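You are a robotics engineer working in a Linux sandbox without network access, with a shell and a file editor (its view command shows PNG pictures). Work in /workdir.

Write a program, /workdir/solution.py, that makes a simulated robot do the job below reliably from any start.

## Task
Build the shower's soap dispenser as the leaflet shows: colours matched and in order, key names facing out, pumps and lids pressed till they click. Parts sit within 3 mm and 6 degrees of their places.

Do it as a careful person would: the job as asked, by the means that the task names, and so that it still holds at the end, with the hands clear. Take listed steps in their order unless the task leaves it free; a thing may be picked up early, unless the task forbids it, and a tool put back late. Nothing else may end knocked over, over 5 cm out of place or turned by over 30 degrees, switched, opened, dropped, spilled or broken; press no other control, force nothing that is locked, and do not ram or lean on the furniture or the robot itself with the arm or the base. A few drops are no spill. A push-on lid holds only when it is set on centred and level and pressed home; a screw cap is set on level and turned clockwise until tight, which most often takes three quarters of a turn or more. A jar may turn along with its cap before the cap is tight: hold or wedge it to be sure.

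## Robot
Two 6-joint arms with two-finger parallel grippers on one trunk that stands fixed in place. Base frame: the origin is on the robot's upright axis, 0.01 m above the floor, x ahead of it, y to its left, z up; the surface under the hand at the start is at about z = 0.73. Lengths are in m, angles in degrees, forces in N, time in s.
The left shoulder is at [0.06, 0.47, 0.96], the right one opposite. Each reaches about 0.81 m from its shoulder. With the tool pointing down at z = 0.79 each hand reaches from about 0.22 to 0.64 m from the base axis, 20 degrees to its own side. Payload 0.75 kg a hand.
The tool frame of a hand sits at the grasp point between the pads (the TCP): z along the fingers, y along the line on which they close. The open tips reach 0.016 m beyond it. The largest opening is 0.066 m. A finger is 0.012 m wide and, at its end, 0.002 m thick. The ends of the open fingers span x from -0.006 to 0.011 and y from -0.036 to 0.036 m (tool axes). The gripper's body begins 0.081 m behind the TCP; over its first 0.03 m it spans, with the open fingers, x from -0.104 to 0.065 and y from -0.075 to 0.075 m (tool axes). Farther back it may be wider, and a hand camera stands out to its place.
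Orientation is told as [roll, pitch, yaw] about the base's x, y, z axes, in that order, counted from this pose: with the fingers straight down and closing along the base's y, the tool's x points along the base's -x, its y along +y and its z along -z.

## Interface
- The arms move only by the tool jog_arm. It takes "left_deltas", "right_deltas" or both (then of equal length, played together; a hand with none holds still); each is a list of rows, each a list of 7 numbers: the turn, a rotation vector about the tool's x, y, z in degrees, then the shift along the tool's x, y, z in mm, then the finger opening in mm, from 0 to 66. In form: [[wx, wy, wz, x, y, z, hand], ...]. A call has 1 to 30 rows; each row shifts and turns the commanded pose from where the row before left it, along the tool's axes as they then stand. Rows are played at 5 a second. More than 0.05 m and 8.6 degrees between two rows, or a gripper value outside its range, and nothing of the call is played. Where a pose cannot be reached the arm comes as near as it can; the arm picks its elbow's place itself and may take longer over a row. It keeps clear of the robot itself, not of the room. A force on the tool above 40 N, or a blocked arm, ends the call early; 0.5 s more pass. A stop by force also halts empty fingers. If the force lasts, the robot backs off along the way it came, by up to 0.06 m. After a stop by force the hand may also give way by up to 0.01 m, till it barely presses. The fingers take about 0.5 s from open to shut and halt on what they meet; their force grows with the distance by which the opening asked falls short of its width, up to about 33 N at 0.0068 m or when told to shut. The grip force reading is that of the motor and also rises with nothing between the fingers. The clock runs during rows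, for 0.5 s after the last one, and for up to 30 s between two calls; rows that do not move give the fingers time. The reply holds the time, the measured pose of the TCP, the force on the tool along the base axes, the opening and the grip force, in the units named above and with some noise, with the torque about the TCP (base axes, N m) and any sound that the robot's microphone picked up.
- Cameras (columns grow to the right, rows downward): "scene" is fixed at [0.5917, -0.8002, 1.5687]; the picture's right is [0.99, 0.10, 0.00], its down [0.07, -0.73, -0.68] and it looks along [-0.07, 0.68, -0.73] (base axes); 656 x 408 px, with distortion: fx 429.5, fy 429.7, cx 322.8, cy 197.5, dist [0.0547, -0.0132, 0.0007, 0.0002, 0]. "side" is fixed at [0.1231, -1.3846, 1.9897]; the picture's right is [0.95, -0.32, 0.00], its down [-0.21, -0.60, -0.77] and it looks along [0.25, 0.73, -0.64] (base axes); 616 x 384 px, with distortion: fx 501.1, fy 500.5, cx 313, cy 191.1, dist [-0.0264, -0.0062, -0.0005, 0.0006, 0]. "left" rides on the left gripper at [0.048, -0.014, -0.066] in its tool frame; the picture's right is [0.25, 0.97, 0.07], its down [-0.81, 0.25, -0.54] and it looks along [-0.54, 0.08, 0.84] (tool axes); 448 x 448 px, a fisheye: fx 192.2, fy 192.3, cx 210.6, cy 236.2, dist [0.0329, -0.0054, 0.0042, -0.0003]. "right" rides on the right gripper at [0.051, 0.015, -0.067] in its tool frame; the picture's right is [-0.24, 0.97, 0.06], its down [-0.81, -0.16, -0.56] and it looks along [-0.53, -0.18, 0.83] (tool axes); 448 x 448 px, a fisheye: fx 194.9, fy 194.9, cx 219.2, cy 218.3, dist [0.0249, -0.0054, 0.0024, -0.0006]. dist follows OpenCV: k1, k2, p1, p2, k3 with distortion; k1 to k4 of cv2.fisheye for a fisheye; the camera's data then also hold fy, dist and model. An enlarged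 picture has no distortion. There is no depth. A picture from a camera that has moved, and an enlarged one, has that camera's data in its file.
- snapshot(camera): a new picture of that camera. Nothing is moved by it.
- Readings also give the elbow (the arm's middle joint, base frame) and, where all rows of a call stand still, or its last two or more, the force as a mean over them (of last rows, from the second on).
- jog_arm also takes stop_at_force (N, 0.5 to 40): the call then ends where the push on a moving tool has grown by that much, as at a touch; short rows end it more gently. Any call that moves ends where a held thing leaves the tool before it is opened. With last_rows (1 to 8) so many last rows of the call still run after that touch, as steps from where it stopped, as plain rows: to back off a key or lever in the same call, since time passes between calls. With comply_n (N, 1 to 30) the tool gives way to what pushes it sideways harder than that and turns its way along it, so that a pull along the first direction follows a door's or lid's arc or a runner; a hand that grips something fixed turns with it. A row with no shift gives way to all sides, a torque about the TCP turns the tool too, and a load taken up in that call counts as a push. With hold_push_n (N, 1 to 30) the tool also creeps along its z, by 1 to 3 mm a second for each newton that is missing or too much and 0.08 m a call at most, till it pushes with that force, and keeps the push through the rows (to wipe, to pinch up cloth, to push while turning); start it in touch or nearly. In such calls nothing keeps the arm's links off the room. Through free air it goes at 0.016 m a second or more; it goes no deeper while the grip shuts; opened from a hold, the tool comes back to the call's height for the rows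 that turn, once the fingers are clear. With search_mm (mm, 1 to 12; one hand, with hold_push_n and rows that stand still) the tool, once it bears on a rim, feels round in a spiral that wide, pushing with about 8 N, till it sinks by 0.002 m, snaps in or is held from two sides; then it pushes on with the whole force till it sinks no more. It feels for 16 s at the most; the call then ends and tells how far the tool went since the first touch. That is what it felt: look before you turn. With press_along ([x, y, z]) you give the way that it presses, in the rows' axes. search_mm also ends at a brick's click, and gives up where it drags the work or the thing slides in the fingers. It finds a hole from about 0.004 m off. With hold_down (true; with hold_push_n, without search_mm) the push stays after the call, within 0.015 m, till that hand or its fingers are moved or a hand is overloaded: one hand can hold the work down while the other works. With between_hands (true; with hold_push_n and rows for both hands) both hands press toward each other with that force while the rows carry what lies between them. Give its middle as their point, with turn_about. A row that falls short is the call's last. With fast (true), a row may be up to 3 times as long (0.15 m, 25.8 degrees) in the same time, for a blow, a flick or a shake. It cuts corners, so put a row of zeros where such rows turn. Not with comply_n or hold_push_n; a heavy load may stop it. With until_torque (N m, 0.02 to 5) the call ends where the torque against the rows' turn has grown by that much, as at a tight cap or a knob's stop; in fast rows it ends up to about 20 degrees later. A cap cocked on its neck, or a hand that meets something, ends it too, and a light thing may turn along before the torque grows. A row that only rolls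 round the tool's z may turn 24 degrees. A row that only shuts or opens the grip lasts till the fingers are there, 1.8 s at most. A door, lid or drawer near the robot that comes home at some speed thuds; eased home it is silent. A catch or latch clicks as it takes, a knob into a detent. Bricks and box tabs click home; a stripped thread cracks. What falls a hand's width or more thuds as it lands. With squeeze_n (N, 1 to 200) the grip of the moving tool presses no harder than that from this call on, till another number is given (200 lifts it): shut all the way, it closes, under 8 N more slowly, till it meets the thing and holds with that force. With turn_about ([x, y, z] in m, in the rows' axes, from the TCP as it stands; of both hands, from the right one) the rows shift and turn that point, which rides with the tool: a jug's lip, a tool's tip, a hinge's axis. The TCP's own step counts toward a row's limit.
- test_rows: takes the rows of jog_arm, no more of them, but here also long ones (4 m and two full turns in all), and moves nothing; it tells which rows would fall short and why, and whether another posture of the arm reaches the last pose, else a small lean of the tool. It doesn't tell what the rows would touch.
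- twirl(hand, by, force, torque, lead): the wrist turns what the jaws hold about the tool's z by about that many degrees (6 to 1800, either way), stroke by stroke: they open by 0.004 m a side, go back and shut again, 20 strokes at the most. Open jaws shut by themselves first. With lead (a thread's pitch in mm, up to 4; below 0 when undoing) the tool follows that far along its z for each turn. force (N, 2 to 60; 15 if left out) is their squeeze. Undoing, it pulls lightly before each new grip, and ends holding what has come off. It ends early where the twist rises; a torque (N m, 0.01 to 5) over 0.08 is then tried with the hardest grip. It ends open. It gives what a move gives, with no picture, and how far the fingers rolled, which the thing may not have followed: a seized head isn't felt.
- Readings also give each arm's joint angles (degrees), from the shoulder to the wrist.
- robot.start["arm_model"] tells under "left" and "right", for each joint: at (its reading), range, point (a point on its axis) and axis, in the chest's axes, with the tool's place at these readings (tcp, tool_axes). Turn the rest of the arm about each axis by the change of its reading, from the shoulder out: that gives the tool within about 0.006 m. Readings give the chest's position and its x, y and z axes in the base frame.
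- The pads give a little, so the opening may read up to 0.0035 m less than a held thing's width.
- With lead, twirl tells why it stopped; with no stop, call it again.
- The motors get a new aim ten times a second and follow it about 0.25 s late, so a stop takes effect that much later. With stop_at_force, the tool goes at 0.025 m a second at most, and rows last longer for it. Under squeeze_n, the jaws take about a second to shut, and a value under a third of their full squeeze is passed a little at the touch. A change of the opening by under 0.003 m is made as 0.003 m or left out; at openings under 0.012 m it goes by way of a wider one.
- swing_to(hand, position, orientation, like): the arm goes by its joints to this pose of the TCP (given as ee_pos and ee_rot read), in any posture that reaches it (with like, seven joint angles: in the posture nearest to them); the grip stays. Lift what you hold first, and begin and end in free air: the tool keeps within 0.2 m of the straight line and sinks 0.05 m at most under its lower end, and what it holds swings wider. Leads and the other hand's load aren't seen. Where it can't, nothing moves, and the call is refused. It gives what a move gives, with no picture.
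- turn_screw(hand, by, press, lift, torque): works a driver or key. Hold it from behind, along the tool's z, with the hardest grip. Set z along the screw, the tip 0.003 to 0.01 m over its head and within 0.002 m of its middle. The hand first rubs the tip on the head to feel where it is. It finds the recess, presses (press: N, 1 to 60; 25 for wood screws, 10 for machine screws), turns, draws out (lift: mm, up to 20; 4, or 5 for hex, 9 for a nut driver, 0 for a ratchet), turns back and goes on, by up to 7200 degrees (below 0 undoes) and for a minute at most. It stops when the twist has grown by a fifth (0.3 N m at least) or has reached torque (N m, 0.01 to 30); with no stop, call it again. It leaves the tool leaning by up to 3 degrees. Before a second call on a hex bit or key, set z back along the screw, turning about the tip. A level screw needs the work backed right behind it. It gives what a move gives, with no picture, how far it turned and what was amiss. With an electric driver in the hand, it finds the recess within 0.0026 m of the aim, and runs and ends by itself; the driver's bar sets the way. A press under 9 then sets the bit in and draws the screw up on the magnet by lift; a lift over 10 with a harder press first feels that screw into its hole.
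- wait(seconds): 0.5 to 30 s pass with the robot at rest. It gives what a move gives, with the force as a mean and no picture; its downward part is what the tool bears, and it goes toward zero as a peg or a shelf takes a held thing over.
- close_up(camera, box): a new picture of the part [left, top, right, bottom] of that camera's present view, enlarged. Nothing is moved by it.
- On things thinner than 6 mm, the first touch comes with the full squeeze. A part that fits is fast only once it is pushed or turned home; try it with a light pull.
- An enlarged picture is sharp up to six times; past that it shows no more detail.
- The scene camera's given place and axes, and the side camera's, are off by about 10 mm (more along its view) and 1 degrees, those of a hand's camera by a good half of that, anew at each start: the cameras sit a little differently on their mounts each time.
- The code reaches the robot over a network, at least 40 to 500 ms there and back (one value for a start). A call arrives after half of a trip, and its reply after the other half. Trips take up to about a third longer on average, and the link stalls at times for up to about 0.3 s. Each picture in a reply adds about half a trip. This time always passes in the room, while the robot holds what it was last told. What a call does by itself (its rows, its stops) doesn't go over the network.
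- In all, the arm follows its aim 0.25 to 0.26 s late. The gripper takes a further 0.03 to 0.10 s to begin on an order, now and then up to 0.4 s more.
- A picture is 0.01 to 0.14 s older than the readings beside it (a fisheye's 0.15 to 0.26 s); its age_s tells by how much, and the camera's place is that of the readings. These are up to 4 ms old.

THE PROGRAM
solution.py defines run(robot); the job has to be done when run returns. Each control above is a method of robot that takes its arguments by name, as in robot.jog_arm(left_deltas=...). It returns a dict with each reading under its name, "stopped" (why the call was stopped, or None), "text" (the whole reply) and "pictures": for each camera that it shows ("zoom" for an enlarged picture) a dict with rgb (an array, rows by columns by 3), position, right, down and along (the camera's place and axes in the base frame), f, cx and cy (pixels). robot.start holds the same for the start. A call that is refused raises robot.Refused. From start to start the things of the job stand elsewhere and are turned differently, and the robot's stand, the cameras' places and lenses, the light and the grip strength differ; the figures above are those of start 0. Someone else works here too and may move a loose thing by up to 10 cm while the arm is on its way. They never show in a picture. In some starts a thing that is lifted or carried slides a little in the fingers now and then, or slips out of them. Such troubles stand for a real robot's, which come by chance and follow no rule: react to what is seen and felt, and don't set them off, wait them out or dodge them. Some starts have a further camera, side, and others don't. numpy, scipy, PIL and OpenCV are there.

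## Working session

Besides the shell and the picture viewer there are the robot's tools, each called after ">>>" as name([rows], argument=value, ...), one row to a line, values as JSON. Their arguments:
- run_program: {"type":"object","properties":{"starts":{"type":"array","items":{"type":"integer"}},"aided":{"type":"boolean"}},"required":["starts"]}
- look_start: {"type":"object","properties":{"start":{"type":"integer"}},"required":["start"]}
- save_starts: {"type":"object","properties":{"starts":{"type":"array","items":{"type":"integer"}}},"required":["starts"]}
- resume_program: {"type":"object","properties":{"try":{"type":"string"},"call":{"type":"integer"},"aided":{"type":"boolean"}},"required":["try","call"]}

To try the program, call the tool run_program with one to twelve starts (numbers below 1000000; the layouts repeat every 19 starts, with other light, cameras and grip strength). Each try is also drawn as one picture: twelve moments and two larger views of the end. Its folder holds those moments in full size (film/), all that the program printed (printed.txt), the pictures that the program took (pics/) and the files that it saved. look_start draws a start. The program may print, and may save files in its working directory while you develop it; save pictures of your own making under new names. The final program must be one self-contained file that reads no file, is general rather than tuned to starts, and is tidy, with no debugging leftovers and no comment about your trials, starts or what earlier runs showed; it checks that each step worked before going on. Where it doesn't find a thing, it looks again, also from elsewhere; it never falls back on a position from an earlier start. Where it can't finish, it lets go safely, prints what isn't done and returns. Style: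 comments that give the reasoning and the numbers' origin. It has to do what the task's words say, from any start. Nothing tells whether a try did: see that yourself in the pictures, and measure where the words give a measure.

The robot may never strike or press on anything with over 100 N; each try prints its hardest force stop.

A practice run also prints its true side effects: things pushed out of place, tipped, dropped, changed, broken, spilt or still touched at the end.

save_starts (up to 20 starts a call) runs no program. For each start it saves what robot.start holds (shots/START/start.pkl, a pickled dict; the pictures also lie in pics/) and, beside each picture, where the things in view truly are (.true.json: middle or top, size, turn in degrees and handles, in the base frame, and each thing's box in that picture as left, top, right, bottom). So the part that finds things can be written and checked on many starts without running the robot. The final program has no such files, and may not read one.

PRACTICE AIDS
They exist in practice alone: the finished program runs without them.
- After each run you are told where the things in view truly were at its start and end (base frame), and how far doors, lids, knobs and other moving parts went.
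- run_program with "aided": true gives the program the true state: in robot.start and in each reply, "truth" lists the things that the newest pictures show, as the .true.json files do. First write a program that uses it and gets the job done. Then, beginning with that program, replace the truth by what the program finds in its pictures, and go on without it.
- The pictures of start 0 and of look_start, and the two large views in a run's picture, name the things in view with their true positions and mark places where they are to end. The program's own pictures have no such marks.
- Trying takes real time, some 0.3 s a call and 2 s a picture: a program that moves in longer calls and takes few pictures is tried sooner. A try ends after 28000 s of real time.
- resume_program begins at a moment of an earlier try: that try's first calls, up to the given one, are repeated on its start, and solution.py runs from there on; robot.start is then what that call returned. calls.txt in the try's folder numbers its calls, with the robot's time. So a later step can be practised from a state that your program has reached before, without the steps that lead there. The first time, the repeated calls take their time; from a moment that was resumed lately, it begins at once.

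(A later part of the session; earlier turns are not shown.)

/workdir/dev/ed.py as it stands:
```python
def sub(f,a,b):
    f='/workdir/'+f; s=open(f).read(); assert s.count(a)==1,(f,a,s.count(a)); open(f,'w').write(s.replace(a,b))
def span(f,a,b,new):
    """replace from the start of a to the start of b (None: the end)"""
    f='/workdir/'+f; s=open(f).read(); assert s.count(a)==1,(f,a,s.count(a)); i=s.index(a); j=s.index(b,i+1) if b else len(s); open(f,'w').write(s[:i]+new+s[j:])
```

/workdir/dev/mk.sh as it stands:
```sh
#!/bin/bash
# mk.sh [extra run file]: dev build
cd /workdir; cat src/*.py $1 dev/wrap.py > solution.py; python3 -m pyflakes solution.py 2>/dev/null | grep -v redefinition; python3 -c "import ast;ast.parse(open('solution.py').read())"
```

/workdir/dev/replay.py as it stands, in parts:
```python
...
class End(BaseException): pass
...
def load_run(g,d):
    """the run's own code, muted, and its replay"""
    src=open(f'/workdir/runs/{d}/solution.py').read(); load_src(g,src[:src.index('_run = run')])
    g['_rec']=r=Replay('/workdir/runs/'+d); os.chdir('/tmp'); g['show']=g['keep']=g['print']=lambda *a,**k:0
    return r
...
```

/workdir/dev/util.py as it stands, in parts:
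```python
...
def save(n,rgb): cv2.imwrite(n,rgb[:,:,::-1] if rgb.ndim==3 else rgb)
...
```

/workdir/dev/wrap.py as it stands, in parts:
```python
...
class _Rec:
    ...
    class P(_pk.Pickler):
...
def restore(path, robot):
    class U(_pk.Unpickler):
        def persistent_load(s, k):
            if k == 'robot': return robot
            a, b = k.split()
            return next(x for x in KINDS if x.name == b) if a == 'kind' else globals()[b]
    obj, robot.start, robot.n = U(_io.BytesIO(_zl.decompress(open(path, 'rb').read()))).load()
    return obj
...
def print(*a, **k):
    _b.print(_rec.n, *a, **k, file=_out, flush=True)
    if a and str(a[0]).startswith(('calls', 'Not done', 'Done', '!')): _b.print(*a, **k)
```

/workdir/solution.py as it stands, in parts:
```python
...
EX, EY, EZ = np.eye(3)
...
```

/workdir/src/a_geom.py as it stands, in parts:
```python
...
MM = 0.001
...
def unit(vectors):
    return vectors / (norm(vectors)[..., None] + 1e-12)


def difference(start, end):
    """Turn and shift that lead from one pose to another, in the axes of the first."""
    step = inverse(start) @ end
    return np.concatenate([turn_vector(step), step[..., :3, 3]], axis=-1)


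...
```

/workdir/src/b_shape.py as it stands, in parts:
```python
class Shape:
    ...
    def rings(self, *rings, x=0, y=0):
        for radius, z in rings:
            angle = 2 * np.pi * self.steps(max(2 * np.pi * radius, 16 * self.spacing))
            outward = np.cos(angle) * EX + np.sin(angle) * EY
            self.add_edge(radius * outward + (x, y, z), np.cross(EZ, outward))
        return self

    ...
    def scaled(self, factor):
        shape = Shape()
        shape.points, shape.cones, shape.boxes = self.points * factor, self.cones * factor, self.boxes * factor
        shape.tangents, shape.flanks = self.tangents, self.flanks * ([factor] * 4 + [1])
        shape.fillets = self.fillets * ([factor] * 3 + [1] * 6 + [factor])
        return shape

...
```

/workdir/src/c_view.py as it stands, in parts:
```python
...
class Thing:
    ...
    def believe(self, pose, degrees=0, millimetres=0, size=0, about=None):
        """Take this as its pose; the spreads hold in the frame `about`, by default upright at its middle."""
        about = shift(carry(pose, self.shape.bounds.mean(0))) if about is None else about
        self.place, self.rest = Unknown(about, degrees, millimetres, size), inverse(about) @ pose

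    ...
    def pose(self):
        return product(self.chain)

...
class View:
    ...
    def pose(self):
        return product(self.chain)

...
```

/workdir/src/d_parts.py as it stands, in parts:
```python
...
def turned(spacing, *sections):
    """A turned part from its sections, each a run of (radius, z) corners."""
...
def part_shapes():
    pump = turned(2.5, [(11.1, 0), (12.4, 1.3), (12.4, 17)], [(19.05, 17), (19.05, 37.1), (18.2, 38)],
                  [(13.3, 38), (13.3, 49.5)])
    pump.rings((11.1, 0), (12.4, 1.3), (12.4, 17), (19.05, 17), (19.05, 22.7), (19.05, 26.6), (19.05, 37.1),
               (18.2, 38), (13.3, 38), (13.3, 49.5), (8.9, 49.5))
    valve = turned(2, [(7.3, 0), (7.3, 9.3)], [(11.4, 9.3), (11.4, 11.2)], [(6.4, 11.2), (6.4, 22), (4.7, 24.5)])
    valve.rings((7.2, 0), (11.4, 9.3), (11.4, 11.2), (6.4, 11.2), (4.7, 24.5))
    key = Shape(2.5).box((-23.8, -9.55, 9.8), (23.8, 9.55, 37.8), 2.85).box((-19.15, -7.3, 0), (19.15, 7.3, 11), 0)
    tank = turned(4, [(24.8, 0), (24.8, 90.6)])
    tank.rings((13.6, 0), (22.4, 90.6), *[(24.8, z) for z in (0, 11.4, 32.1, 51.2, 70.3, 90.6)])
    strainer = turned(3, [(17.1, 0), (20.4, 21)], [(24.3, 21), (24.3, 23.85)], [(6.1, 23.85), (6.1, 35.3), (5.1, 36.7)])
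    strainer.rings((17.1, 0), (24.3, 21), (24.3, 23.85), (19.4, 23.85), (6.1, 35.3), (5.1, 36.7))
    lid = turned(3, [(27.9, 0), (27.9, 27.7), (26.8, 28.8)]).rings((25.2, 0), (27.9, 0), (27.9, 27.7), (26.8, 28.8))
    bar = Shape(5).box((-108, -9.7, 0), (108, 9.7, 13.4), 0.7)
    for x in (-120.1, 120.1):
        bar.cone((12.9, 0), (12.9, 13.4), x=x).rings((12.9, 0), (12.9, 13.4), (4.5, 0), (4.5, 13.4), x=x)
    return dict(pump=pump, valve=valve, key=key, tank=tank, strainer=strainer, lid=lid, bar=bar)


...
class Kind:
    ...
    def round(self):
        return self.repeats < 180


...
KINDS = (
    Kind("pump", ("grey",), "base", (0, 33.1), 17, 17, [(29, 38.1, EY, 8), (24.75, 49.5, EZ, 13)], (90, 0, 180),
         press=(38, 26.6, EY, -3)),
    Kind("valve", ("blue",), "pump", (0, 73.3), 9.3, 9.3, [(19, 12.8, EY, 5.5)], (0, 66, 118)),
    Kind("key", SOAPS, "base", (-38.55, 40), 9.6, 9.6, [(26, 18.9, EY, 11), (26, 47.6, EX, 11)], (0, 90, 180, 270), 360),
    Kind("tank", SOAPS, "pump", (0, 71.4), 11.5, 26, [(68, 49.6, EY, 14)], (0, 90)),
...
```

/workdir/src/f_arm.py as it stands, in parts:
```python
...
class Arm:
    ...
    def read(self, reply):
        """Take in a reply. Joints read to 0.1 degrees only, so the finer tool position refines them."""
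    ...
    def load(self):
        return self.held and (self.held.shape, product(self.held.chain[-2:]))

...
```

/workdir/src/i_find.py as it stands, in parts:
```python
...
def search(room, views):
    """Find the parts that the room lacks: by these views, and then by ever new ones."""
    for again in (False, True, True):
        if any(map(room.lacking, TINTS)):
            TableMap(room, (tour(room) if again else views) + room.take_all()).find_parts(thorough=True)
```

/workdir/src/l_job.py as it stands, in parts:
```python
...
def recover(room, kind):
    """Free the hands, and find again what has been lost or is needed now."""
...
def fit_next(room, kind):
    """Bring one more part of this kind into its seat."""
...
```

View /workdir/pics/c128.png

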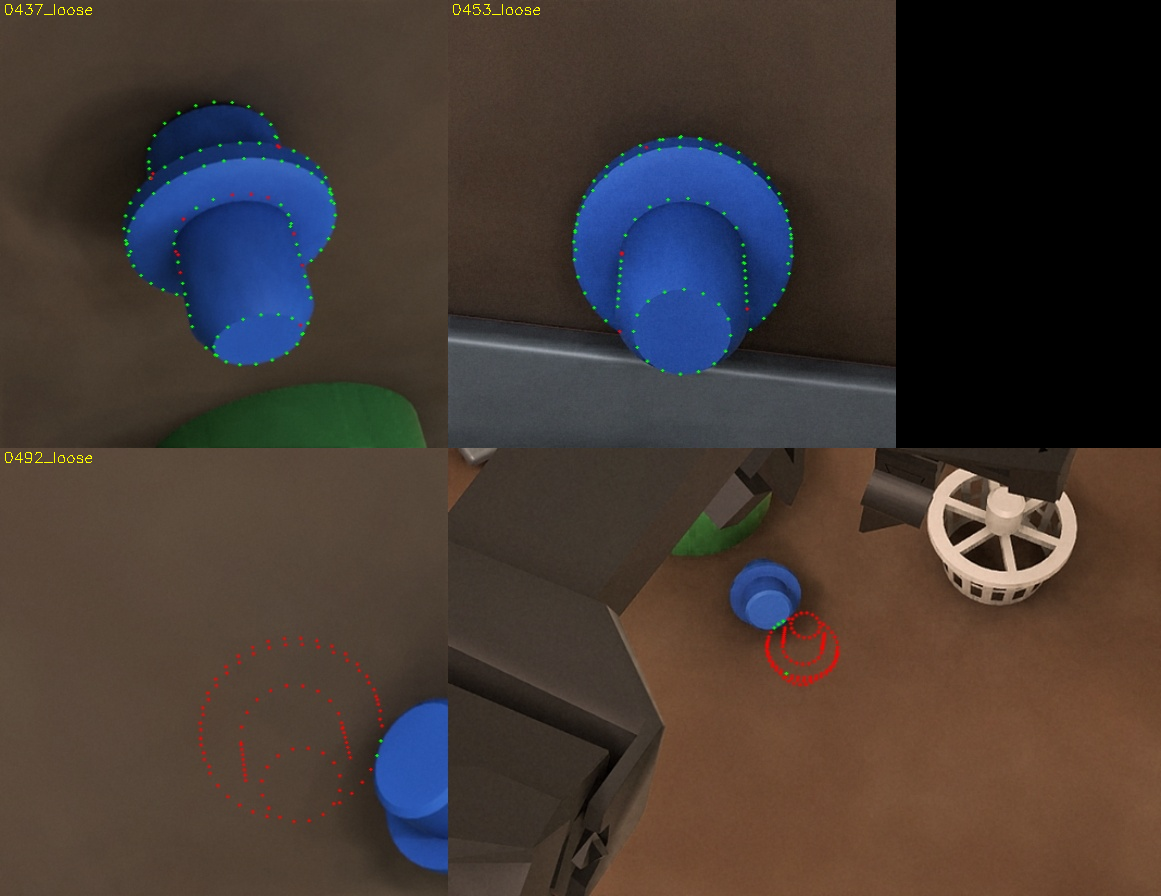

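```bash
cd /workdir/dev; cat > t66.py <<'E'
from replay import *
import re
rows=[]
def valve(f,g,h,top=24.5):
    v=turned(2,[(7.3+f,0),(7.3+f,9.3)],[(11.4+g,9.3),(11.4+g,11.2)],[(6.4+h,11.2),(6.4+h,22),(4.7+h,top)])
    return v.rings((7.2+f,0),(11.4+g,9.3),(11.4+g,11.2),(6.4+h,11.2),(4.7+h,top))
C=[(0,0,0),(0,.15,0),(.1,.15,0),(.1,.15,.1),(.1,.2,.1),(.1,.15,.1,24.8),(0,0,0,24.8)]
for d in sys.argv[1:]:
    out=open(f'/workdir/runs/{d}/out.txt').read()
    ns=[int(re.search(r'state_(\d+)',f)[1]) for f in glob.glob(f'/workdir/runs/{d}/state_*.z')]
    for n0 in sorted({int(l.split()[0]) for l in out.splitlines() if 'plan blue valve' in l}&set(ns)):
        r=load_run(globals(),d)
        for _ in range(n0): next(r.it)
        room=restore(f'/workdir/runs/{d}/state_{n0}.z',r); _re=relocate
        def relocate(room,part,views):
            if part.kind.name!='valve' or part.turnable: raise End('')
            p0=part.pose; row=[]
            for c in C:
                part.shape=valve(*c).scaled(room.scale); part.believe(p0); q=_re(room,part,views); row+=[difference(p0,part.pose)[5]/MM,q]
            if row[1]>.6: rows.append(row+[unit(views[0].pose[:3,3]-p0[:3,3])[2]])
            raise End('')
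        try: recover(room,KINDS[1]); fit_next(room,KINDS[1])
        except (End,Trouble) as e: str(e) and P(d,e)
np.save('/tmp/v_%s.npy'%sys.argv[1][:3],rows)
E
(timeout 560 python3 t66.py $(cd ../runs; ls -d 041_*) &  timeout 560 python3 t66.py $(cd ../runs; ls -d 037_*); wait); python3 -c "
import numpy as np
np.set_printoptions(suppress=True,linewidth=200)
a=np.vstack([np.load('/tmp/v_041.npy'),np.load('/tmp/v_037.npy')]); print(len(a))
print('z',np.percentile(a[:,:-1:2],[5,50,95],axis=0).round(1)); print('q',a[:,1::2].mean(0).round(3))
print(a[a[:,-1].argsort()][::4][:,[-1,0,2,4,6,8,10,12]].round(2))"
```

```text
65
z [[1.5 0.7 0.7 0.5 0.2 0.4 1.2]
 [2.1 1.4 1.4 1.3 1.  1.1 1.9]
 [3.1 2.3 2.3 2.2 1.9 1.9 2.9]]
q [0.84  0.845 0.845 0.844 0.846 0.842 0.838]
[[0.66 2.12 1.67 1.63 1.52 1.39 1.16 1.71]
 [0.75 1.7  1.14 1.1  0.93 0.75 0.6  1.32]
 [0.77 2.16 1.58 1.54 1.38 1.21 1.06 1.8 ]
 [0.8  1.74 1.1  1.06 0.89 0.69 0.56 1.36]
 [0.82 2.51 1.91 1.88 1.74 1.54 1.45 2.21]
 [0.84 2.47 1.86 1.83 1.65 1.45 1.31 2.13]
 [0.85 2.17 1.53 1.51 1.33 1.13 1.02 1.83]
 [0.86 3.66 3.07 3.01 2.84 2.64 2.55 3.22]
 [0.89 3.11 2.32 2.32 2.2  1.94 1.92 2.87]
 [0.9  1.65 0.8  0.8  0.66 0.36 0.49 1.48]
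 [0.92 3.34 2.5  2.5  2.33 2.05 2.16 3.12]
 [0.94 2.13 1.2  1.2  1.05 0.74 0.94 1.91]
 [0.96 2.61 1.6  1.6  1.5  1.14 1.41 2.51]
 [0.97 1.81 0.83 0.83 0.66 0.34 0.6  1.69]
 [0.97 2.12 1.18 1.18 1.09 0.79 1.   2.06]
 [0.99 1.34 1.05 1.05 0.87 0.74 0.78 1.32]
 [1.   3.15 2.06 2.06 2.   1.62 1.98 3.13]]
```

```bash
cd /workdir/dev; python3 - <<'E'
from ed import *
sub('src/d_parts.py','[(7.3, 0), (7.3, 9.3)], [(11.4, 9.3), (11.4, 11.2)], [(6.4, 11.2), (6.4, 22), (4.7, 24.5)]','[(7.4, 0), (7.4, 9.3)], [(11.6, 9.3), (11.6, 11.2)], [(6.5, 11.2), (6.5, 22), (4.8, 24.7)]')
sub('src/d_parts.py','valve.rings((7.2, 0), (11.4, 9.3), (11.4, 11.2), (6.4, 11.2), (4.7, 24.5))','valve.rings((7.3, 0), (11.6, 9.3), (11.6, 11.2), (6.5, 11.2), (4.8, 24.7))')
sub('src/d_parts.py','[(19, 12.8, EY, 5.5)]','[(20, 13, EY, 5.5)]')
E
cd ..; dev/mk.sh; wc -l solution.py; python3 -c "print([(s,s%19) for s in range(158,200)])"
```

```text
2248 solution.py
[(158, 6), (159, 7), (160, 8), (161, 9), (162, 10), (163, 11), (164, 12), (165, 13), (166, 14), (167, 15), (168, 16), (169, 17), (170, 18), (171, 0), (172, 1), (173, 2), (174, 3), (175, 4), (176, 5), (177, 6), (178, 7), (179, 8), (180, 9), (181, 10), (182, 11), (183, 12), (184, 13), (185, 14), (186, 15), (187, 16), (188, 17), (189, 18), (190, 0), (191, 1), (192, 2), (193, 3), (194, 4), (195, 5), (196, 6), (197, 7), (198, 8), (199, 9)]
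```

>>> run_program(starts=[158,159,161,162,163,166,171,175,179,183,184])

```text
start 158: the program ran to its end; ended at 2356 s after 1144 calls; force stops 0; side effects: none; picture: runs/043_start158/film.png
truly, at the start (base frame, m): check valve middle [0.323, 0.225, 0.751], turned -108.0 degrees; green push key middle [0.501, -0.363, 0.758], turned 142.0 degrees; green soap tank middle [0.554, 0.189, 0.783], turned 91.0 degrees; filling strainer middle [0.418, 0.105, 0.757], turned 115.0 degrees; check valve middle [0.394, -0.315, 0.751], turned -33.0 degrees; orange push key middle [0.319, -0.483, 0.758], turned 176.0 degrees; orange soap tank middle [0.629, 0.053, 0.783], turned 179.0 degrees; filling strainer middle [0.518, -0.539, 0.757], turned 131.0 degrees; check valve middle [0.404, 0.334, 0.751], turned 42.0 degrees; purple push key middle [0.557, -0.437, 0.758], turned -110.0 degrees; purple soap tank middle [0.627, -0.076, 0.783], turned 171.0 degrees; filling strainer middle [0.556, 0.371, 0.757], turned -85.0 degrees; lock bar middle [0.37, -0.102, 0.746], turned 90.0 degrees; soap pump middle [0.584, -0.326, 0.758], turned -79.0 degrees; green tank lid middle [0.476, -0.228, 0.753], turned 54.0 degrees; soap pump middle [0.487, -0.484, 0.758], turned -8.0 degrees
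truly, at the end (base frame, m): check valve middle [0.509, 0.027, 0.822], turned 117.0 degrees; green push key middle [0.471, 0.026, 0.797], turned -90.0 degrees; green soap tank middle [0.509, 0.026, 0.852], turned 62.0 degrees; filling strainer middle [0.51, -0.048, 0.894], turned 107.0 degrees; check valve middle [0.51, -0.122, 0.822], turned -148.0 degrees; orange push key middle [0.472, -0.048, 0.797], turned -90.0 degrees; orange soap tank middle [0.509, -0.048, 0.852], turned -121.0 degrees; filling strainer middle [0.51, -0.122, 0.894], turned -147.0 degrees; check valve middle [0.51, -0.048, 0.822], turned -44.0 degrees; purple push key middle [0.472, -0.122, 0.797], turned -90.0 degrees; purple soap tank middle [0.51, -0.122, 0.852], turned 172.0 degrees; filling strainer middle [0.509, 0.026, 0.894], turned 156.0 degrees; lock bar middle [0.509, -0.048, 0.923], turned 90.0 degrees; soap pump middle [0.51, -0.122, 0.795], turned 159.0 degrees; green tank lid middle [0.509, 0.026, 0.901], turned 25.0 degrees; soap pump middle [0.509, -0.048, 0.795], turned 169.0 degrees
Done: the dispenser is built.
calls 1144 wall 2113 in calls 1649 cpu 163 clock 2356 MB 279

start 159: the program ran to its end; ended at 2227 s after 1235 calls; force stops 0; side effects: none; picture: runs/043_start159/film.png
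truly, at the start (base frame, m): check valve middle [0.345, 0.15, 0.758], turned 109.0 degrees; green push key middle [0.371, 0.034, 0.765], turned -70.0 degrees; green soap tank middle [0.535, 0.282, 0.79], turned -22.0 degrees; filling strainer middle [0.579, -0.152, 0.764], turned -21.0 degrees; check valve middle [0.302, -0.247, 0.758], turned -33.0 degrees; orange push key middle [0.631, 0.268, 0.765], turned -3.0 degrees; orange soap tank middle [0.536, 0.589, 0.79], turned -3.0 degrees; filling strainer middle [0.446, 0.475, 0.764], turned 149.0 degrees; check valve middle [0.345, 0.447, 0.758], turned 18.0 degrees; purple push key middle [0.515, -0.127, 0.765], turned -84.0 degrees; purple soap tank middle [0.715, 0.567, 0.79], turned -11.0 degrees; filling strainer middle [0.418, 0.073, 0.764], turned -65.0 degrees; lock bar middle [0.289, 0.216, 0.753], turned 82.0 degrees; soap pump middle [0.717, 0.411, 0.765], turned 135.0 degrees; green tank lid middle [0.325, -0.165, 0.76], turned -108.0 degrees; soap pump middle [0.532, 0.393, 0.765], turned -65.0 degrees
truly, at the end (base frame, m): check valve middle [0.451, 0.23, 0.829], turned 130.0 degrees; green push key middle [0.417, 0.306, 0.804], turned -94.0 degrees; green soap tank middle [0.454, 0.305, 0.86], turned -65.0 degrees; filling strainer middle [0.446, 0.154, 0.901], turned 26.0 degrees; check valve middle [0.446, 0.155, 0.829], turned -9.0 degrees; orange push key middle [0.412, 0.232, 0.804], turned -93.0 degrees; orange soap tank middle [0.451, 0.23, 0.86], turned -77.0 degrees; filling strainer middle [0.451, 0.23, 0.901], turned 106.0 degrees; check valve middle [0.454, 0.304, 0.829], turned -23.0 degrees; purple push key middle [0.408, 0.158, 0.804], turned -93.0 degrees; purple soap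 tank middle [0.446, 0.155, 0.86], turned -75.0 degrees; filling strainer middle [0.454, 0.305, 0.901], turned -9.0 degrees; lock bar middle [0.451, 0.229, 0.931], turned 87.0 degrees; soap pump middle [0.45, 0.23, 0.802], turned -157.0 degrees; green tank lid middle [0.454, 0.305, 0.909], turned -101.0 degrees; soap pump middle [0.455, 0.304, 0.802], turned -153.0 degrees
Done: the dispenser is built.
calls 1235 wall 2109 in calls 1576 cpu 181 clock 2226 MB 280

start 161: the program ran to its end; ended at 1358 s after 542 calls; force stops 2, the hardest at 40 N; side effects: none; picture: runs/043_start161/film.png
truly, at the start (base frame, m): check valve middle [0.555, -0.181, 0.75], turned -29.0 degrees; green push key middle [0.449, 0.326, 0.757], turned 133.0 degrees; green soap tank middle [0.651, 0.248, 0.784], turned 129.0 degrees; filling strainer middle [0.55, -0.459, 0.756], turned 35.0 degrees; check valve middle [0.472, 0.392, 0.75], turned 41.0 degrees; orange push key middle [0.485, -0.246, 0.757], turned 137.0 degrees; orange soap tank middle [0.592, -0.042, 0.784], turned -45.0 degrees; filling strainer middle [0.621, -0.303, 0.756], turned 1.0 degrees; check valve middle [0.413, -0.292, 0.75], turned -4.0 degrees; purple push key middle [0.529, -0.31, 0.757], turned -20.0 degrees; purple soap tank middle [0.685, 0.364, 0.784], turned 95.0 degrees; filling strainer middle [0.54, 0.468, 0.756], turned 60.0 degrees; lock bar middle [0.384, -0.081, 0.745], turned -112.0 degrees; soap pump middle [0.609, 0.031, 0.757], turned 121.0 degrees; green tank lid middle [0.494, 0.209, 0.752], turned 55.0 degrees; soap pump middle [0.476, -0.43, 0.757], turned 145.0 degrees
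truly, at the end (base frame, m): check valve middle [0.616, -0.38, 0.75], turned -90.0 degrees; green push key middle [0.449, 0.326, 0.757], turned 133.0 degrees; green soap tank middle [0.651, 0.248, 0.784], turned 129.0 degrees; filling strainer middle [0.55, -0.459, 0.756], turned 35.0 degrees; check valve middle [0.472, 0.392, 0.75], turned 41.0 degrees; orange push key middle [0.485, -0.246, 0.757], turned 137.0 degrees; orange soap tank middle [0.358, 0.069, 0.784], turned 7.0 degrees; filling strainer middle [0.621, -0.303, 0.756], turned 1.0 degrees; check valve middle [0.413, -0.292, 0.75], turned -4.0 degrees; purple push key middle [0.529, -0.31, 0.757], turned -20.0 degrees; purple soap tank middle [0.685, 0.364, 0.784], turned 95.0 degrees; filling strainer middle [0.54, 0.468, 0.756], turned 60.0 degrees; lock bar middle [0.384, -0.081, 0.745], turned -112.0 degrees; soap pump middle [0.499, -0.099, 0.796], turned -141.0 degrees; green tank lid middle [0.494, 0.209, 0.752], turned 55.0 degrees; soap pump middle [0.869, -0.051, 0.757], turned -93.0 degrees
! Setback: the left arm was stopped: stopped in row 6 (left hand): the held thing left the tool; the commanded pose is now the measured one 190
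! Setback: the left arm was stopped: stopped in row 15 (left hand): the force on the tool passed its limit at 40 N (the readings are from after the stop); the commanded pose is now the measured one 197
! Setback: the grey pump is not where it was 202
! Setback: the left arm was stopped: stopped in row 3 (left hand): the force on the tool passed its limit at 40 N (the readings are from after the stop); the commanded pose is now the measured one 295
! Setback: the right arm was stopped: stopped in row 7 (right hand): the held thing left the tool; the commanded pose is now the measured one 364
! Setback: the grey pump has slipped out of the fingers 365
! Setback: no way was found to bring the grey pump to its seat 536
! Setback: no way was found to bring the grey pump to its seat 536
! Setback: no way was found to bring the grey pump to its seat 536
! Setback: no way was found to bring the grey pump to its seat 536
Not done, since no way was found to bring the grey pump to its seat. Steps left: pump, valve, key, tank, strainer, lid, bar.
calls 542 wall 1301 in calls 805 cpu 155 clock 1358 MB 273

start 162: the program ran to its end; ended at 2222 s after 1253 calls; force stops 0; side effects: none; picture: runs/043_start162/film.png
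truly, at the start (base frame, m): check valve middle [0.579, 0.067, 0.748], turned -127.0 degrees; green push key middle [0.689, 0.678, 0.754], turned -6.0 degrees; green soap tank middle [0.631, 0.348, 0.781], turned -104.0 degrees; filling strainer middle [0.641, 0.262, 0.754], turned -105.0 degrees; check valve middle [0.417, 0.045, 0.748], turned 90.0 degrees; orange push key middle [0.436, 0.39, 0.754], turned -123.0 degrees; orange soap tank middle [0.425, 0.701, 0.781], turned 13.0 degrees; filling strainer middle [0.352, 0.431, 0.754], turned -33.0 degrees; check valve middle [0.305, 0.041, 0.748], turned -17.0 degrees; purple push key middle [0.569, 0.687, 0.754], turned 15.0 degrees; purple soap tank middle [0.53, 0.52, 0.781], turned -12.0 degrees; filling strainer middle [0.482, 0.016, 0.754], turned -36.0 degrees; lock bar middle [0.352, 0.246, 0.742], turned -96.0 degrees; soap pump middle [0.468, -0.091, 0.754], turned -57.0 degrees; green tank lid middle [0.448, 0.53, 0.75], turned 76.0 degrees; soap pump middle [0.612, 0.129, 0.754], turned -103.0 degrees
truly, at the end (base frame, m): check valve middle [0.473, 0.149, 0.82], turned -115.0 degrees; green push key middle [0.455, 0.305, 0.794], turned -98.0 degrees; green soap tank middle [0.494, 0.3, 0.851], turned -162.0 degrees; filling strainer middle [0.474, 0.148, 0.894], turned -123.0 degrees; check valve middle [0.483, 0.224, 0.82], turned 62.0 degrees; orange push key middle [0.445, 0.229, 0.794], turned -97.0 degrees; orange soap tank middle [0.484, 0.224, 0.851], turned -75.0 degrees; filling strainer middle [0.494, 0.299, 0.894], turned -92.0 degrees; check valve middle [0.493, 0.301, 0.82], turned -15.0 degrees; purple push key middle [0.435, 0.154, 0.794], turned -98.0 degrees; purple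 soap tank middle [0.474, 0.148, 0.851], turned -90.0 degrees; filling strainer middle [0.484, 0.224, 0.894], turned -14.0 degrees; lock bar middle [0.483, 0.224, 0.924], turned -98.0 degrees; soap pump middle [0.493, 0.3, 0.793], turned -146.0 degrees; green tank lid middle [0.494, 0.3, 0.902], turned 9.0 degrees; soap pump middle [0.483, 0.224, 0.793], turned -156.0 degrees
Done: the dispenser is built.
calls 1253 wall 2066 in calls 1547 cpu 173 clock 2222 MB 274

start 163: the program ran to its end; ended at 2219 s after 1213 calls; force stops 0; side effects: none; picture: runs/043_start163/film.png
truly, at the start (base frame, m): check valve middle [0.473, -0.017, 0.753], turned 161.0 degrees; green push key middle [0.47, 0.687, 0.759], turned -66.0 degrees; green soap tank middle [0.632, 0.697, 0.786], turned -68.0 degrees; filling strainer middle [0.344, 0.202, 0.759], turned 113.0 degrees; check valve middle [0.384, 0.077, 0.753], turned 89.0 degrees; orange push key middle [0.522, 0.465, 0.759], turned -150.0 degrees; orange soap tank middle [0.252, 0.672, 0.786], turned 151.0 degrees; filling strainer middle [0.36, -0.272, 0.759], turned 48.0 degrees; check valve middle [0.29, -0.163, 0.753], turned 86.0 degrees; purple push key middle [0.62, 0.057, 0.759], turned -150.0 degrees; purple soap tank middle [0.638, 0.452, 0.786], turned 48.0 degrees; filling strainer middle [0.45, 0.548, 0.759], turned -117.0 degrees; lock bar middle [0.6, 0.27, 0.747], turned 104.0 degrees; soap pump middle [0.35, 0.116, 0.759], turned 33.0 degrees; green tank lid middle [0.349, 0.46, 0.755], turned 87.0 degrees; soap pump middle [0.589, 0.612, 0.759], turned -55.0 degrees
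truly, at the end (base frame, m): check valve middle [0.457, 0.187, 0.826], turned 172.0 degrees; green push key middle [0.413, 0.339, 0.8], turned -88.0 degrees; green soap tank middle [0.452, 0.341, 0.857], turned -146.0 degrees; filling strainer middle [0.457, 0.187, 0.9], turned 106.0 degrees; check valve middle [0.455, 0.263, 0.826], turned 118.0 degrees; orange push key middle [0.415, 0.262, 0.8], turned -88.0 degrees; orange soap tank middle [0.455, 0.263, 0.857], turned 53.0 degrees; filling strainer middle [0.453, 0.341, 0.9], turned 96.0 degrees; check valve middle [0.452, 0.341, 0.826], turned -170.0 degrees; purple push key middle [0.418, 0.185, 0.8], turned -88.0 degrees; purple soap tank middle [0.457, 0.187, 0.857], turned 2.0 degrees; filling strainer middle [0.455, 0.262, 0.9], turned -156.0 degrees; lock bar middle [0.454, 0.264, 0.93], turned 92.0 degrees; soap pump middle [0.457, 0.187, 0.798], turned 173.0 degrees; green tank lid middle [0.452, 0.341, 0.907], turned 48.0 degrees; soap pump middle [0.455, 0.264, 0.798], turned -147.0 degrees
Done: the dispenser is built.
calls 1213 wall 2096 in calls 1606 cpu 183 clock 2219 MB 289

start 166: the program ran to its end; ended at 2675 s after 1290 calls; force stops 0; side effects: none; picture: runs/043_start166/film.png
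truly, at the start (base frame, m): check valve middle [0.474, -0.131, 0.744], turned 83.0 degrees; green push key middle [0.264, 0.394, 0.751], turned -113.0 degrees; green soap tank middle [0.618, 0.543, 0.779], turned -91.0 degrees; filling strainer middle [0.501, -0.294, 0.751], turned 0.0 degrees; check valve middle [0.386, 0.055, 0.744], turned 26.0 degrees; orange push key middle [0.59, 0.338, 0.751], turned 119.0 degrees; orange soap tank middle [0.43, 0.645, 0.779], turned -21.0 degrees; filling strainer middle [0.558, -0.113, 0.751], turned 10.0 degrees; check valve middle [0.547, 0.159, 0.744], turned 55.0 degrees; purple push key middle [0.565, 0.452, 0.751], turned -111.0 degrees; purple soap tank middle [0.385, 0.419, 0.779], turned 49.0 degrees; filling strainer middle [0.353, -0.113, 0.751], turned 168.0 degrees; lock bar middle [0.256, 0.165, 0.738], turned -81.0 degrees; soap pump middle [0.58, 0.061, 0.751], turned -20.0 degrees; green tank lid middle [0.476, -0.04, 0.746], turned 89.0 degrees; soap pump middle [0.349, 0.287, 0.751], turned -134.0 degrees
truly, at the end (base frame, m): check valve middle [0.464, 0.069, 0.82], turned 133.0 degrees; green push key middle [0.407, 0.222, 0.793], turned -84.0 degrees; green soap tank middle [0.447, 0.226, 0.852], turned -165.0 degrees; filling strainer middle [0.447, 0.226, 0.897], turned 65.0 degrees; check valve middle [0.446, 0.227, 0.82], turned 157.0 degrees; orange push key middle [0.415, 0.143, 0.793], turned -84.0 degrees; orange soap tank middle [0.456, 0.147, 0.852], turned -95.0 degrees; filling strainer middle [0.463, 0.069, 0.897], turned 26.0 degrees; check valve middle [0.455, 0.148, 0.82], turned 84.0 degrees; purple push key middle [0.423, 0.064, 0.793], turned -84.0 degrees; purple soap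 tank middle [0.464, 0.069, 0.852], turned 6.0 degrees; filling strainer middle [0.455, 0.148, 0.897], turned -165.0 degrees; lock bar middle [0.456, 0.148, 0.928], turned -84.0 degrees; soap pump middle [0.447, 0.227, 0.791], turned -163.0 degrees; green tank lid middle [0.447, 0.226, 0.904], turned 104.0 degrees; soap pump middle [0.464, 0.069, 0.791], turned 160.0 degrees
! Setback: the blue valve is not where it was 447
Done: the dispenser is built.
calls 1290 wall 2377 in calls 1814 cpu 204 clock 2674 MB 281

start 171: the program ran to its end; ended at 2155 s after 969 calls; force stops 0; side effects: none; picture: runs/043_start171/film.png
truly, at the start (base frame, m): check valve middle [0.509, -0.376, 0.743], turned 137.0 degrees; green push key middle [0.731, -0.217, 0.749], turned -32.0 degrees; green soap tank middle [0.68, 0.129, 0.775], turned 11.0 degrees; filling strainer middle [0.661, -0.06, 0.749], turned -77.0 degrees; check valve middle [0.478, 0.133, 0.743], turned 5.0 degrees; orange push key middle [0.571, -0.405, 0.749], turned -166.0 degrees; orange soap tank middle [0.339, 0.461, 0.775], turned -77.0 degrees; filling strainer middle [0.518, 0.301, 0.749], turned 22.0 degrees; check valve middle [0.742, -0.31, 0.743], turned 40.0 degrees; purple push key middle [0.525, -0.251, 0.749], turned 19.0 degrees; purple soap tank middle [0.556, 0.178, 0.775], turned 2.0 degrees; filling strainer middle [0.748, -0.423, 0.749], turned -36.0 degrees; lock bar middle [0.452, -0.091, 0.737], turned -72.0 degrees; soap pump middle [0.457, 0.234, 0.749], turned -122.0 degrees; green tank lid middle [0.34, 0.127, 0.745], turned -88.0 degrees; soap pump middle [0.667, -0.138, 0.749], turned 157.0 degrees
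truly, at the end (base frame, m): check valve middle [0.523, -0.006, 0.815], turned -148.0 degrees; green push key middle [0.356, 0.017, 0.749], turned -66.0 degrees; green soap tank middle [0.68, 0.129, 0.775], turned 11.0 degrees; filling strainer middle [0.642, -0.482, 0.749], turned -169.0 degrees; check valve middle [0.504, 0.067, 0.815], turned 100.0 degrees; orange push key middle [0.571, -0.405, 0.749], turned -166.0 degrees; orange soap tank middle [0.339, 0.461, 0.775], turned -77.0 degrees; filling strainer middle [0.518, 0.301, 0.749], turned 22.0 degrees; check valve middle [0.372, -0.056, 0.742], turned -90.0 degrees; purple push key middle [0.525, -0.251, 0.749], turned 19.0 degrees; purple soap tank middle [0.556, 0.178, 0.775], turned 2.0 degrees; filling strainer middle [0.748, -0.423, 0.749], turned -36.0 degrees; lock bar middle [0.594, 0.393, 0.737], turned -67.0 degrees; soap pump middle [0.522, -0.006, 0.787], turned 176.0 degrees; green tank lid middle [0.34, 0.127, 0.745], turned -88.0 degrees; soap pump middle [0.541, -0.079, 0.787], turned 117.0 degrees
! Setback: the grey bar could not be carried anywhere in that grip 259
! Setback: the fingers did not shut to the width of the blue valve 595
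! Setback: the fingers did not shut to the width of the blue valve 609
! Setback: the blue valve is not where it was 614
! Setback: the fingers did not shut to the width of the blue valve 838
! Setback: the fingers did not shut to the width of the blue valve 853
! Setback: the blue valve is not where it was 858
! Setback: the fingers did not shut to the width of the blue valve 923
! Setback: the blue valve is not where it was 928
! Setback: the fingers did not shut to the width of the blue valve 961
! Setback: the blue valve is not where it was 967
Not done, since the blue valve is not where it was. Steps left: valve, key, tank, strainer, lid, bar.
calls 969 wall 2037 in calls 1449 cpu 236 clock 2155 MB 277

start 175: the program ran to its end; ended at 2915 s after 1326 calls; force stops 0; side effects: none; picture: runs/043_start175/film.png
truly, at the start (base frame, m): check valve middle [0.579, -0.364, 0.748], turned -167.0 degrees; green push key middle [0.684, 0.327, 0.754], turned 129.0 degrees; green soap tank middle [0.446, 0.347, 0.78], turned -147.0 degrees; filling strainer middle [0.777, 0.461, 0.754], turned 7.0 degrees; check valve middle [0.413, 0.126, 0.748], turned 73.0 degrees; orange push key middle [0.469, -0.075, 0.754], turned -40.0 degrees; orange soap tank middle [0.477, 0.56, 0.78], turned 76.0 degrees; filling strainer middle [0.408, -0.245, 0.754], turned -12.0 degrees; check valve middle [0.689, 0.543, 0.748], turned 62.0 degrees; purple push key middle [0.566, -0.053, 0.754], turned 137.0 degrees; purple soap tank middle [0.615, 0.045, 0.78], turned 160.0 degrees; filling strainer middle [0.622, -0.138, 0.754], turned 132.0 degrees; lock bar middle [0.321, 0.074, 0.742], turned -102.0 degrees; soap pump middle [0.577, 0.325, 0.754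], turned -39.0 degrees; green tank lid middle [0.504, 0.385, 0.75], turned -99.0 degrees; soap pump middle [0.41, -0.324, 0.754], turned -174.0 degrees
truly, at the end (base frame, m): check valve middle [0.51, 0.18, 0.818], turned -29.0 degrees; green push key middle [0.473, 0.185, 0.793], turned -97.0 degrees; green soap tank middle [0.51, 0.18, 0.848], turned 165.0 degrees; filling strainer middle [0.511, 0.18, 0.889], turned -1.0 degrees; check valve middle [0.501, 0.107, 0.818], turned 77.0 degrees; orange push key middle [0.464, 0.111, 0.793], turned -97.0 degrees; orange soap tank middle [0.501, 0.107, 0.848], turned 3.0 degrees; check valve middle [0.492, 0.033, 0.818], turned 4.0 degrees; purple push key middle [0.454, 0.038, 0.793], turned -97.0 degrees; purple soap tank middle [0.492, 0.034, 0.848], turned 123.0 degrees; filling strainer middle [0.492, 0.034, 0.889], turned 176.0 degrees; lock bar middle [0.502, 0.106, 0.918], turned -97.0 degrees; soap pump middle [0.511, 0.18, 0.791], turned -167.0 degrees; green tank lid middle [0.51, 0.18, 0.897], turned -135.0 degrees; soap pump middle [0.492, 0.033, 0.791], turned 173.0 degrees; orange tank lid middle [0.501, 0.107, 0.897], turned -20.0 degrees
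Done: the dispenser is built.
calls 1326 wall 2438 in calls 1935 cpu 176 clock 2915 MB 280

start 179: the program ran to its end; ended at 3031 s after 1390 calls; force stops 0; side effects: none; picture: runs/043_start179/film.png
truly, at the start (base frame, m): check valve middle [0.501, 0.177, 0.755], turned 99.0 degrees; green push key middle [0.572, -0.269, 0.762], turned 65.0 degrees; green soap tank middle [0.677, 0.023, 0.789], turned 98.0 degrees; filling strainer middle [0.623, -0.165, 0.761], turned -169.0 degrees; check valve middle [0.423, -0.089, 0.755], turned 77.0 degrees; orange push key middle [0.412, -0.279, 0.762], turned -61.0 degrees; orange soap tank middle [0.558, 0.48, 0.789], turned -177.0 degrees; filling strainer middle [0.379, 0.357, 0.761], turned -163.0 degrees; check valve middle [0.519, -0.368, 0.755], turned 75.0 degrees; purple push key middle [0.663, 0.182, 0.762], turned -86.0 degrees; purple soap tank middle [0.599, 0.294, 0.789], turned -174.0 degrees; filling strainer middle [0.692, -0.207, 0.761], turned 90.0 degrees; lock bar middle [0.376, 0.157, 0.749], turned -85.0 degrees; soap pump middle [0.679, -0.077, 0.762], turned -19.0 degrees; green tank lid middle [0.501, 0.433, 0.757], turned 148.0 degrees; soap pump middle [0.532, -0.542, 0.762], turned -168.0 degrees
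truly, at the end (base frame, m): check valve middle [0.547, 0.07, 0.83], turned -176.0 degrees; green push key middle [0.507, 0.073, 0.803], turned -94.0 degrees; green soap tank middle [0.548, 0.07, 0.862], turned 128.0 degrees; filling strainer middle [0.534, -0.088, 0.907], turned -146.0 degrees; check valve middle [0.541, -0.009, 0.83], turned 44.0 degrees; orange push key middle [0.501, -0.006, 0.803], turned -94.0 degrees; orange soap tank middle [0.541, -0.009, 0.862], turned -121.0 degrees; filling strainer middle [0.548, 0.07, 0.907], turned 44.0 degrees; check valve middle [0.535, -0.088, 0.83], turned -10.0 degrees; purple push key middle [0.495, -0.085, 0.803], turned -95.0 degrees; purple soap tank middle [0.535, -0.088, 0.862], turned -151.0 degrees; filling strainer middle [0.541, -0.008, 0.907], turned 105.0 degrees; lock bar middle [0.541, -0.009, 0.937], turned -94.0 degrees; soap pump middle [0.535, -0.088, 0.802], turned -54.0 degrees; green tank lid middle [0.548, 0.07, 0.914], turned 143.0 degrees; soap pump middle [0.547, 0.07, 0.802], turned -154.0 degrees
! Setback: the grey pump is not where it was 299
! Setback: the left arm cannot go straight on from here 655
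Done: the dispenser is built.
calls 1390 wall 2616 in calls 2059 cpu 199 clock 3031 MB 278

start 183: the program ran to its end; ended at 2543 s after 1269 calls; force stops 0; side effects: none; picture: runs/043_start183/film.png
truly, at the start (base frame, m): check valve middle [0.515, -0.041, 0.755], turned -124.0 degrees; green push key middle [0.333, 0.438, 0.761], turned -160.0 degrees; green soap tank middle [0.59, 0.284, 0.787], turned 153.0 degrees; filling strainer middle [0.527, 0.764, 0.76], turned 54.0 degrees; check valve middle [0.364, -0.122, 0.755], turned -118.0 degrees; orange push key middle [0.37, 0.055, 0.761], turned -162.0 degrees; orange soap tank middle [0.34, 0.765, 0.787], turned 142.0 degrees; filling strainer middle [0.493, 0.081, 0.76], turned -71.0 degrees; check valve middle [0.525, -0.171, 0.755], turned -175.0 degrees; purple push key middle [0.395, 0.581, 0.761], turned -4.0 degrees; purple soap tank middle [0.616, 0.386, 0.787], turned 148.0 degrees; filling strainer middle [0.441, -0.04, 0.76], turned 10.0 degrees; lock bar middle [0.309, 0.249, 0.749], turned 79.0 degrees; soap pump middle [0.288, -0.107, 0.761], turned -155.0 degrees; green tank lid middle [0.581, 0.09, 0.756], turned 30.0 degrees; soap pump middle [0.477, 0.499, 0.761], turned -163.0 degrees
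truly, at the end (base frame, m): green push key middle [0.424, 0.369, 0.8], turned -92.0 degrees; green soap tank middle [0.462, 0.368, 0.855], turned 111.0 degrees; filling strainer middle [0.458, 0.22, 0.897], turned -8.0 degrees; orange push key middle [0.422, 0.295, 0.8], turned -91.0 degrees; orange soap tank middle [0.46, 0.294, 0.855], turned 42.0 degrees; filling strainer middle [0.461, 0.368, 0.897], turned -92.0 degrees; purple push key middle [0.42, 0.221, 0.8], turned -91.0 degrees; purple soap tank middle [0.459, 0.22, 0.855], turned 107.0 degrees; filling strainer middle [0.46, 0.295, 0.897], turned 37.0 degrees; lock bar middle [0.46, 0.294, 0.926], turned 89.0 degrees; soap pump middle [0.458, 0.22, 0.798], turned 138.0 degrees; green tank lid middle [0.462, 0.368, 0.904], turned 39.0 degrees; soap pump middle [0.462, 0.368, 0.798], turned -151.0 degrees; orange tank lid middle [0.46, 0.294, 0.904], turned -132.0 degrees; soap pump middle [0.46, 0.294, 0.798], turned -161.0 degrees; purple tank lid middle [0.459, 0.22, 0.904], turned 155.0 degrees
! Setback: the fingers did not shut to the width of the blue valve 436
! Setback: the fingers did not shut to the width of the grey strainer 919
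! Setback: the grey strainer is not where it was 924
Done: the dispenser is built.
calls 1269 wall 2279 in calls 1744 cpu 188 clock 2542 MB 283

start 184: the program ran to its end; ended at 2488 s after 1214 calls; force stops 0; side effects: none; picture: runs/043_start184/film.png
truly, at the start (base frame, m): check valve middle [0.562, 0.359, 0.756], turned 14.0 degrees; green push key middle [0.678, 0.34, 0.762], turned 110.0 degrees; green soap tank middle [0.603, 0.274, 0.789], turned 96.0 degrees; filling strainer middle [0.57, -0.209, 0.762], turned 119.0 degrees; check valve middle [0.431, -0.06, 0.756], turned 25.0 degrees; orange push key middle [0.322, -0.181, 0.762], turned 77.0 degrees; orange soap tank middle [0.39, 0.496, 0.789], turned 37.0 degrees; filling strainer middle [0.612, 0.18, 0.762], turned -84.0 degrees; check valve middle [0.547, -0.099, 0.756], turned 150.0 degrees; purple push key middle [0.357, 0.695, 0.762], turned 148.0 degrees; purple soap tank middle [0.546, 0.441, 0.789], turned 55.0 degrees; filling strainer middle [0.621, 0.553, 0.762], turned 45.0 degrees; lock bar middle [0.342, 0.195, 0.75], turned 77.0 degrees; soap pump middle [0.356, -0.109, 0.762], turned -92.0 degrees; green tank lid middle [0.72, 0.487, 0.758], turned 168.0 degrees; soap pump middle [0.583, 0.052, 0.762], turned 90.0 degrees
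truly, at the end (base frame, m): check valve middle [0.479, 0.223, 0.83], turned -41.0 degrees; green push key middle [0.444, 0.303, 0.804], turned -94.0 degrees; green soap tank middle [0.484, 0.3, 0.862], turned 52.0 degrees; filling strainer middle [0.484, 0.3, 0.906], turned 138.0 degrees; check valve middle [0.474, 0.144, 0.83], turned 19.0 degrees; orange push key middle [0.439, 0.225, 0.804], turned -94.0 degrees; orange soap tank middle [0.479, 0.223, 0.862], turned -17.0 degrees; filling strainer middle [0.479, 0.223, 0.906], turned -87.0 degrees; check valve middle [0.484, 0.301, 0.83], turned -101.0 degrees; purple push key middle [0.434, 0.147, 0.804], turned -94.0 degrees; purple soap tank middle [0.474, 0.145, 0.862], turned -14.0 degrees; filling strainer middle [0.474, 0.145, 0.906], turned 2.0 degrees; lock bar middle [0.479, 0.223, 0.936], turned 86.0 degrees; soap pump middle [0.484, 0.301, 0.802], turned -143.0 degrees; green tank lid middle [0.484, 0.3, 0.913], turned 105.0 degrees; soap pump middle [0.479, 0.223, 0.802], turned -163.0 degrees
Done: the dispenser is built.
calls 1214 wall 2251 in calls 1706 cpu 187 clock 2488 MB 278
```

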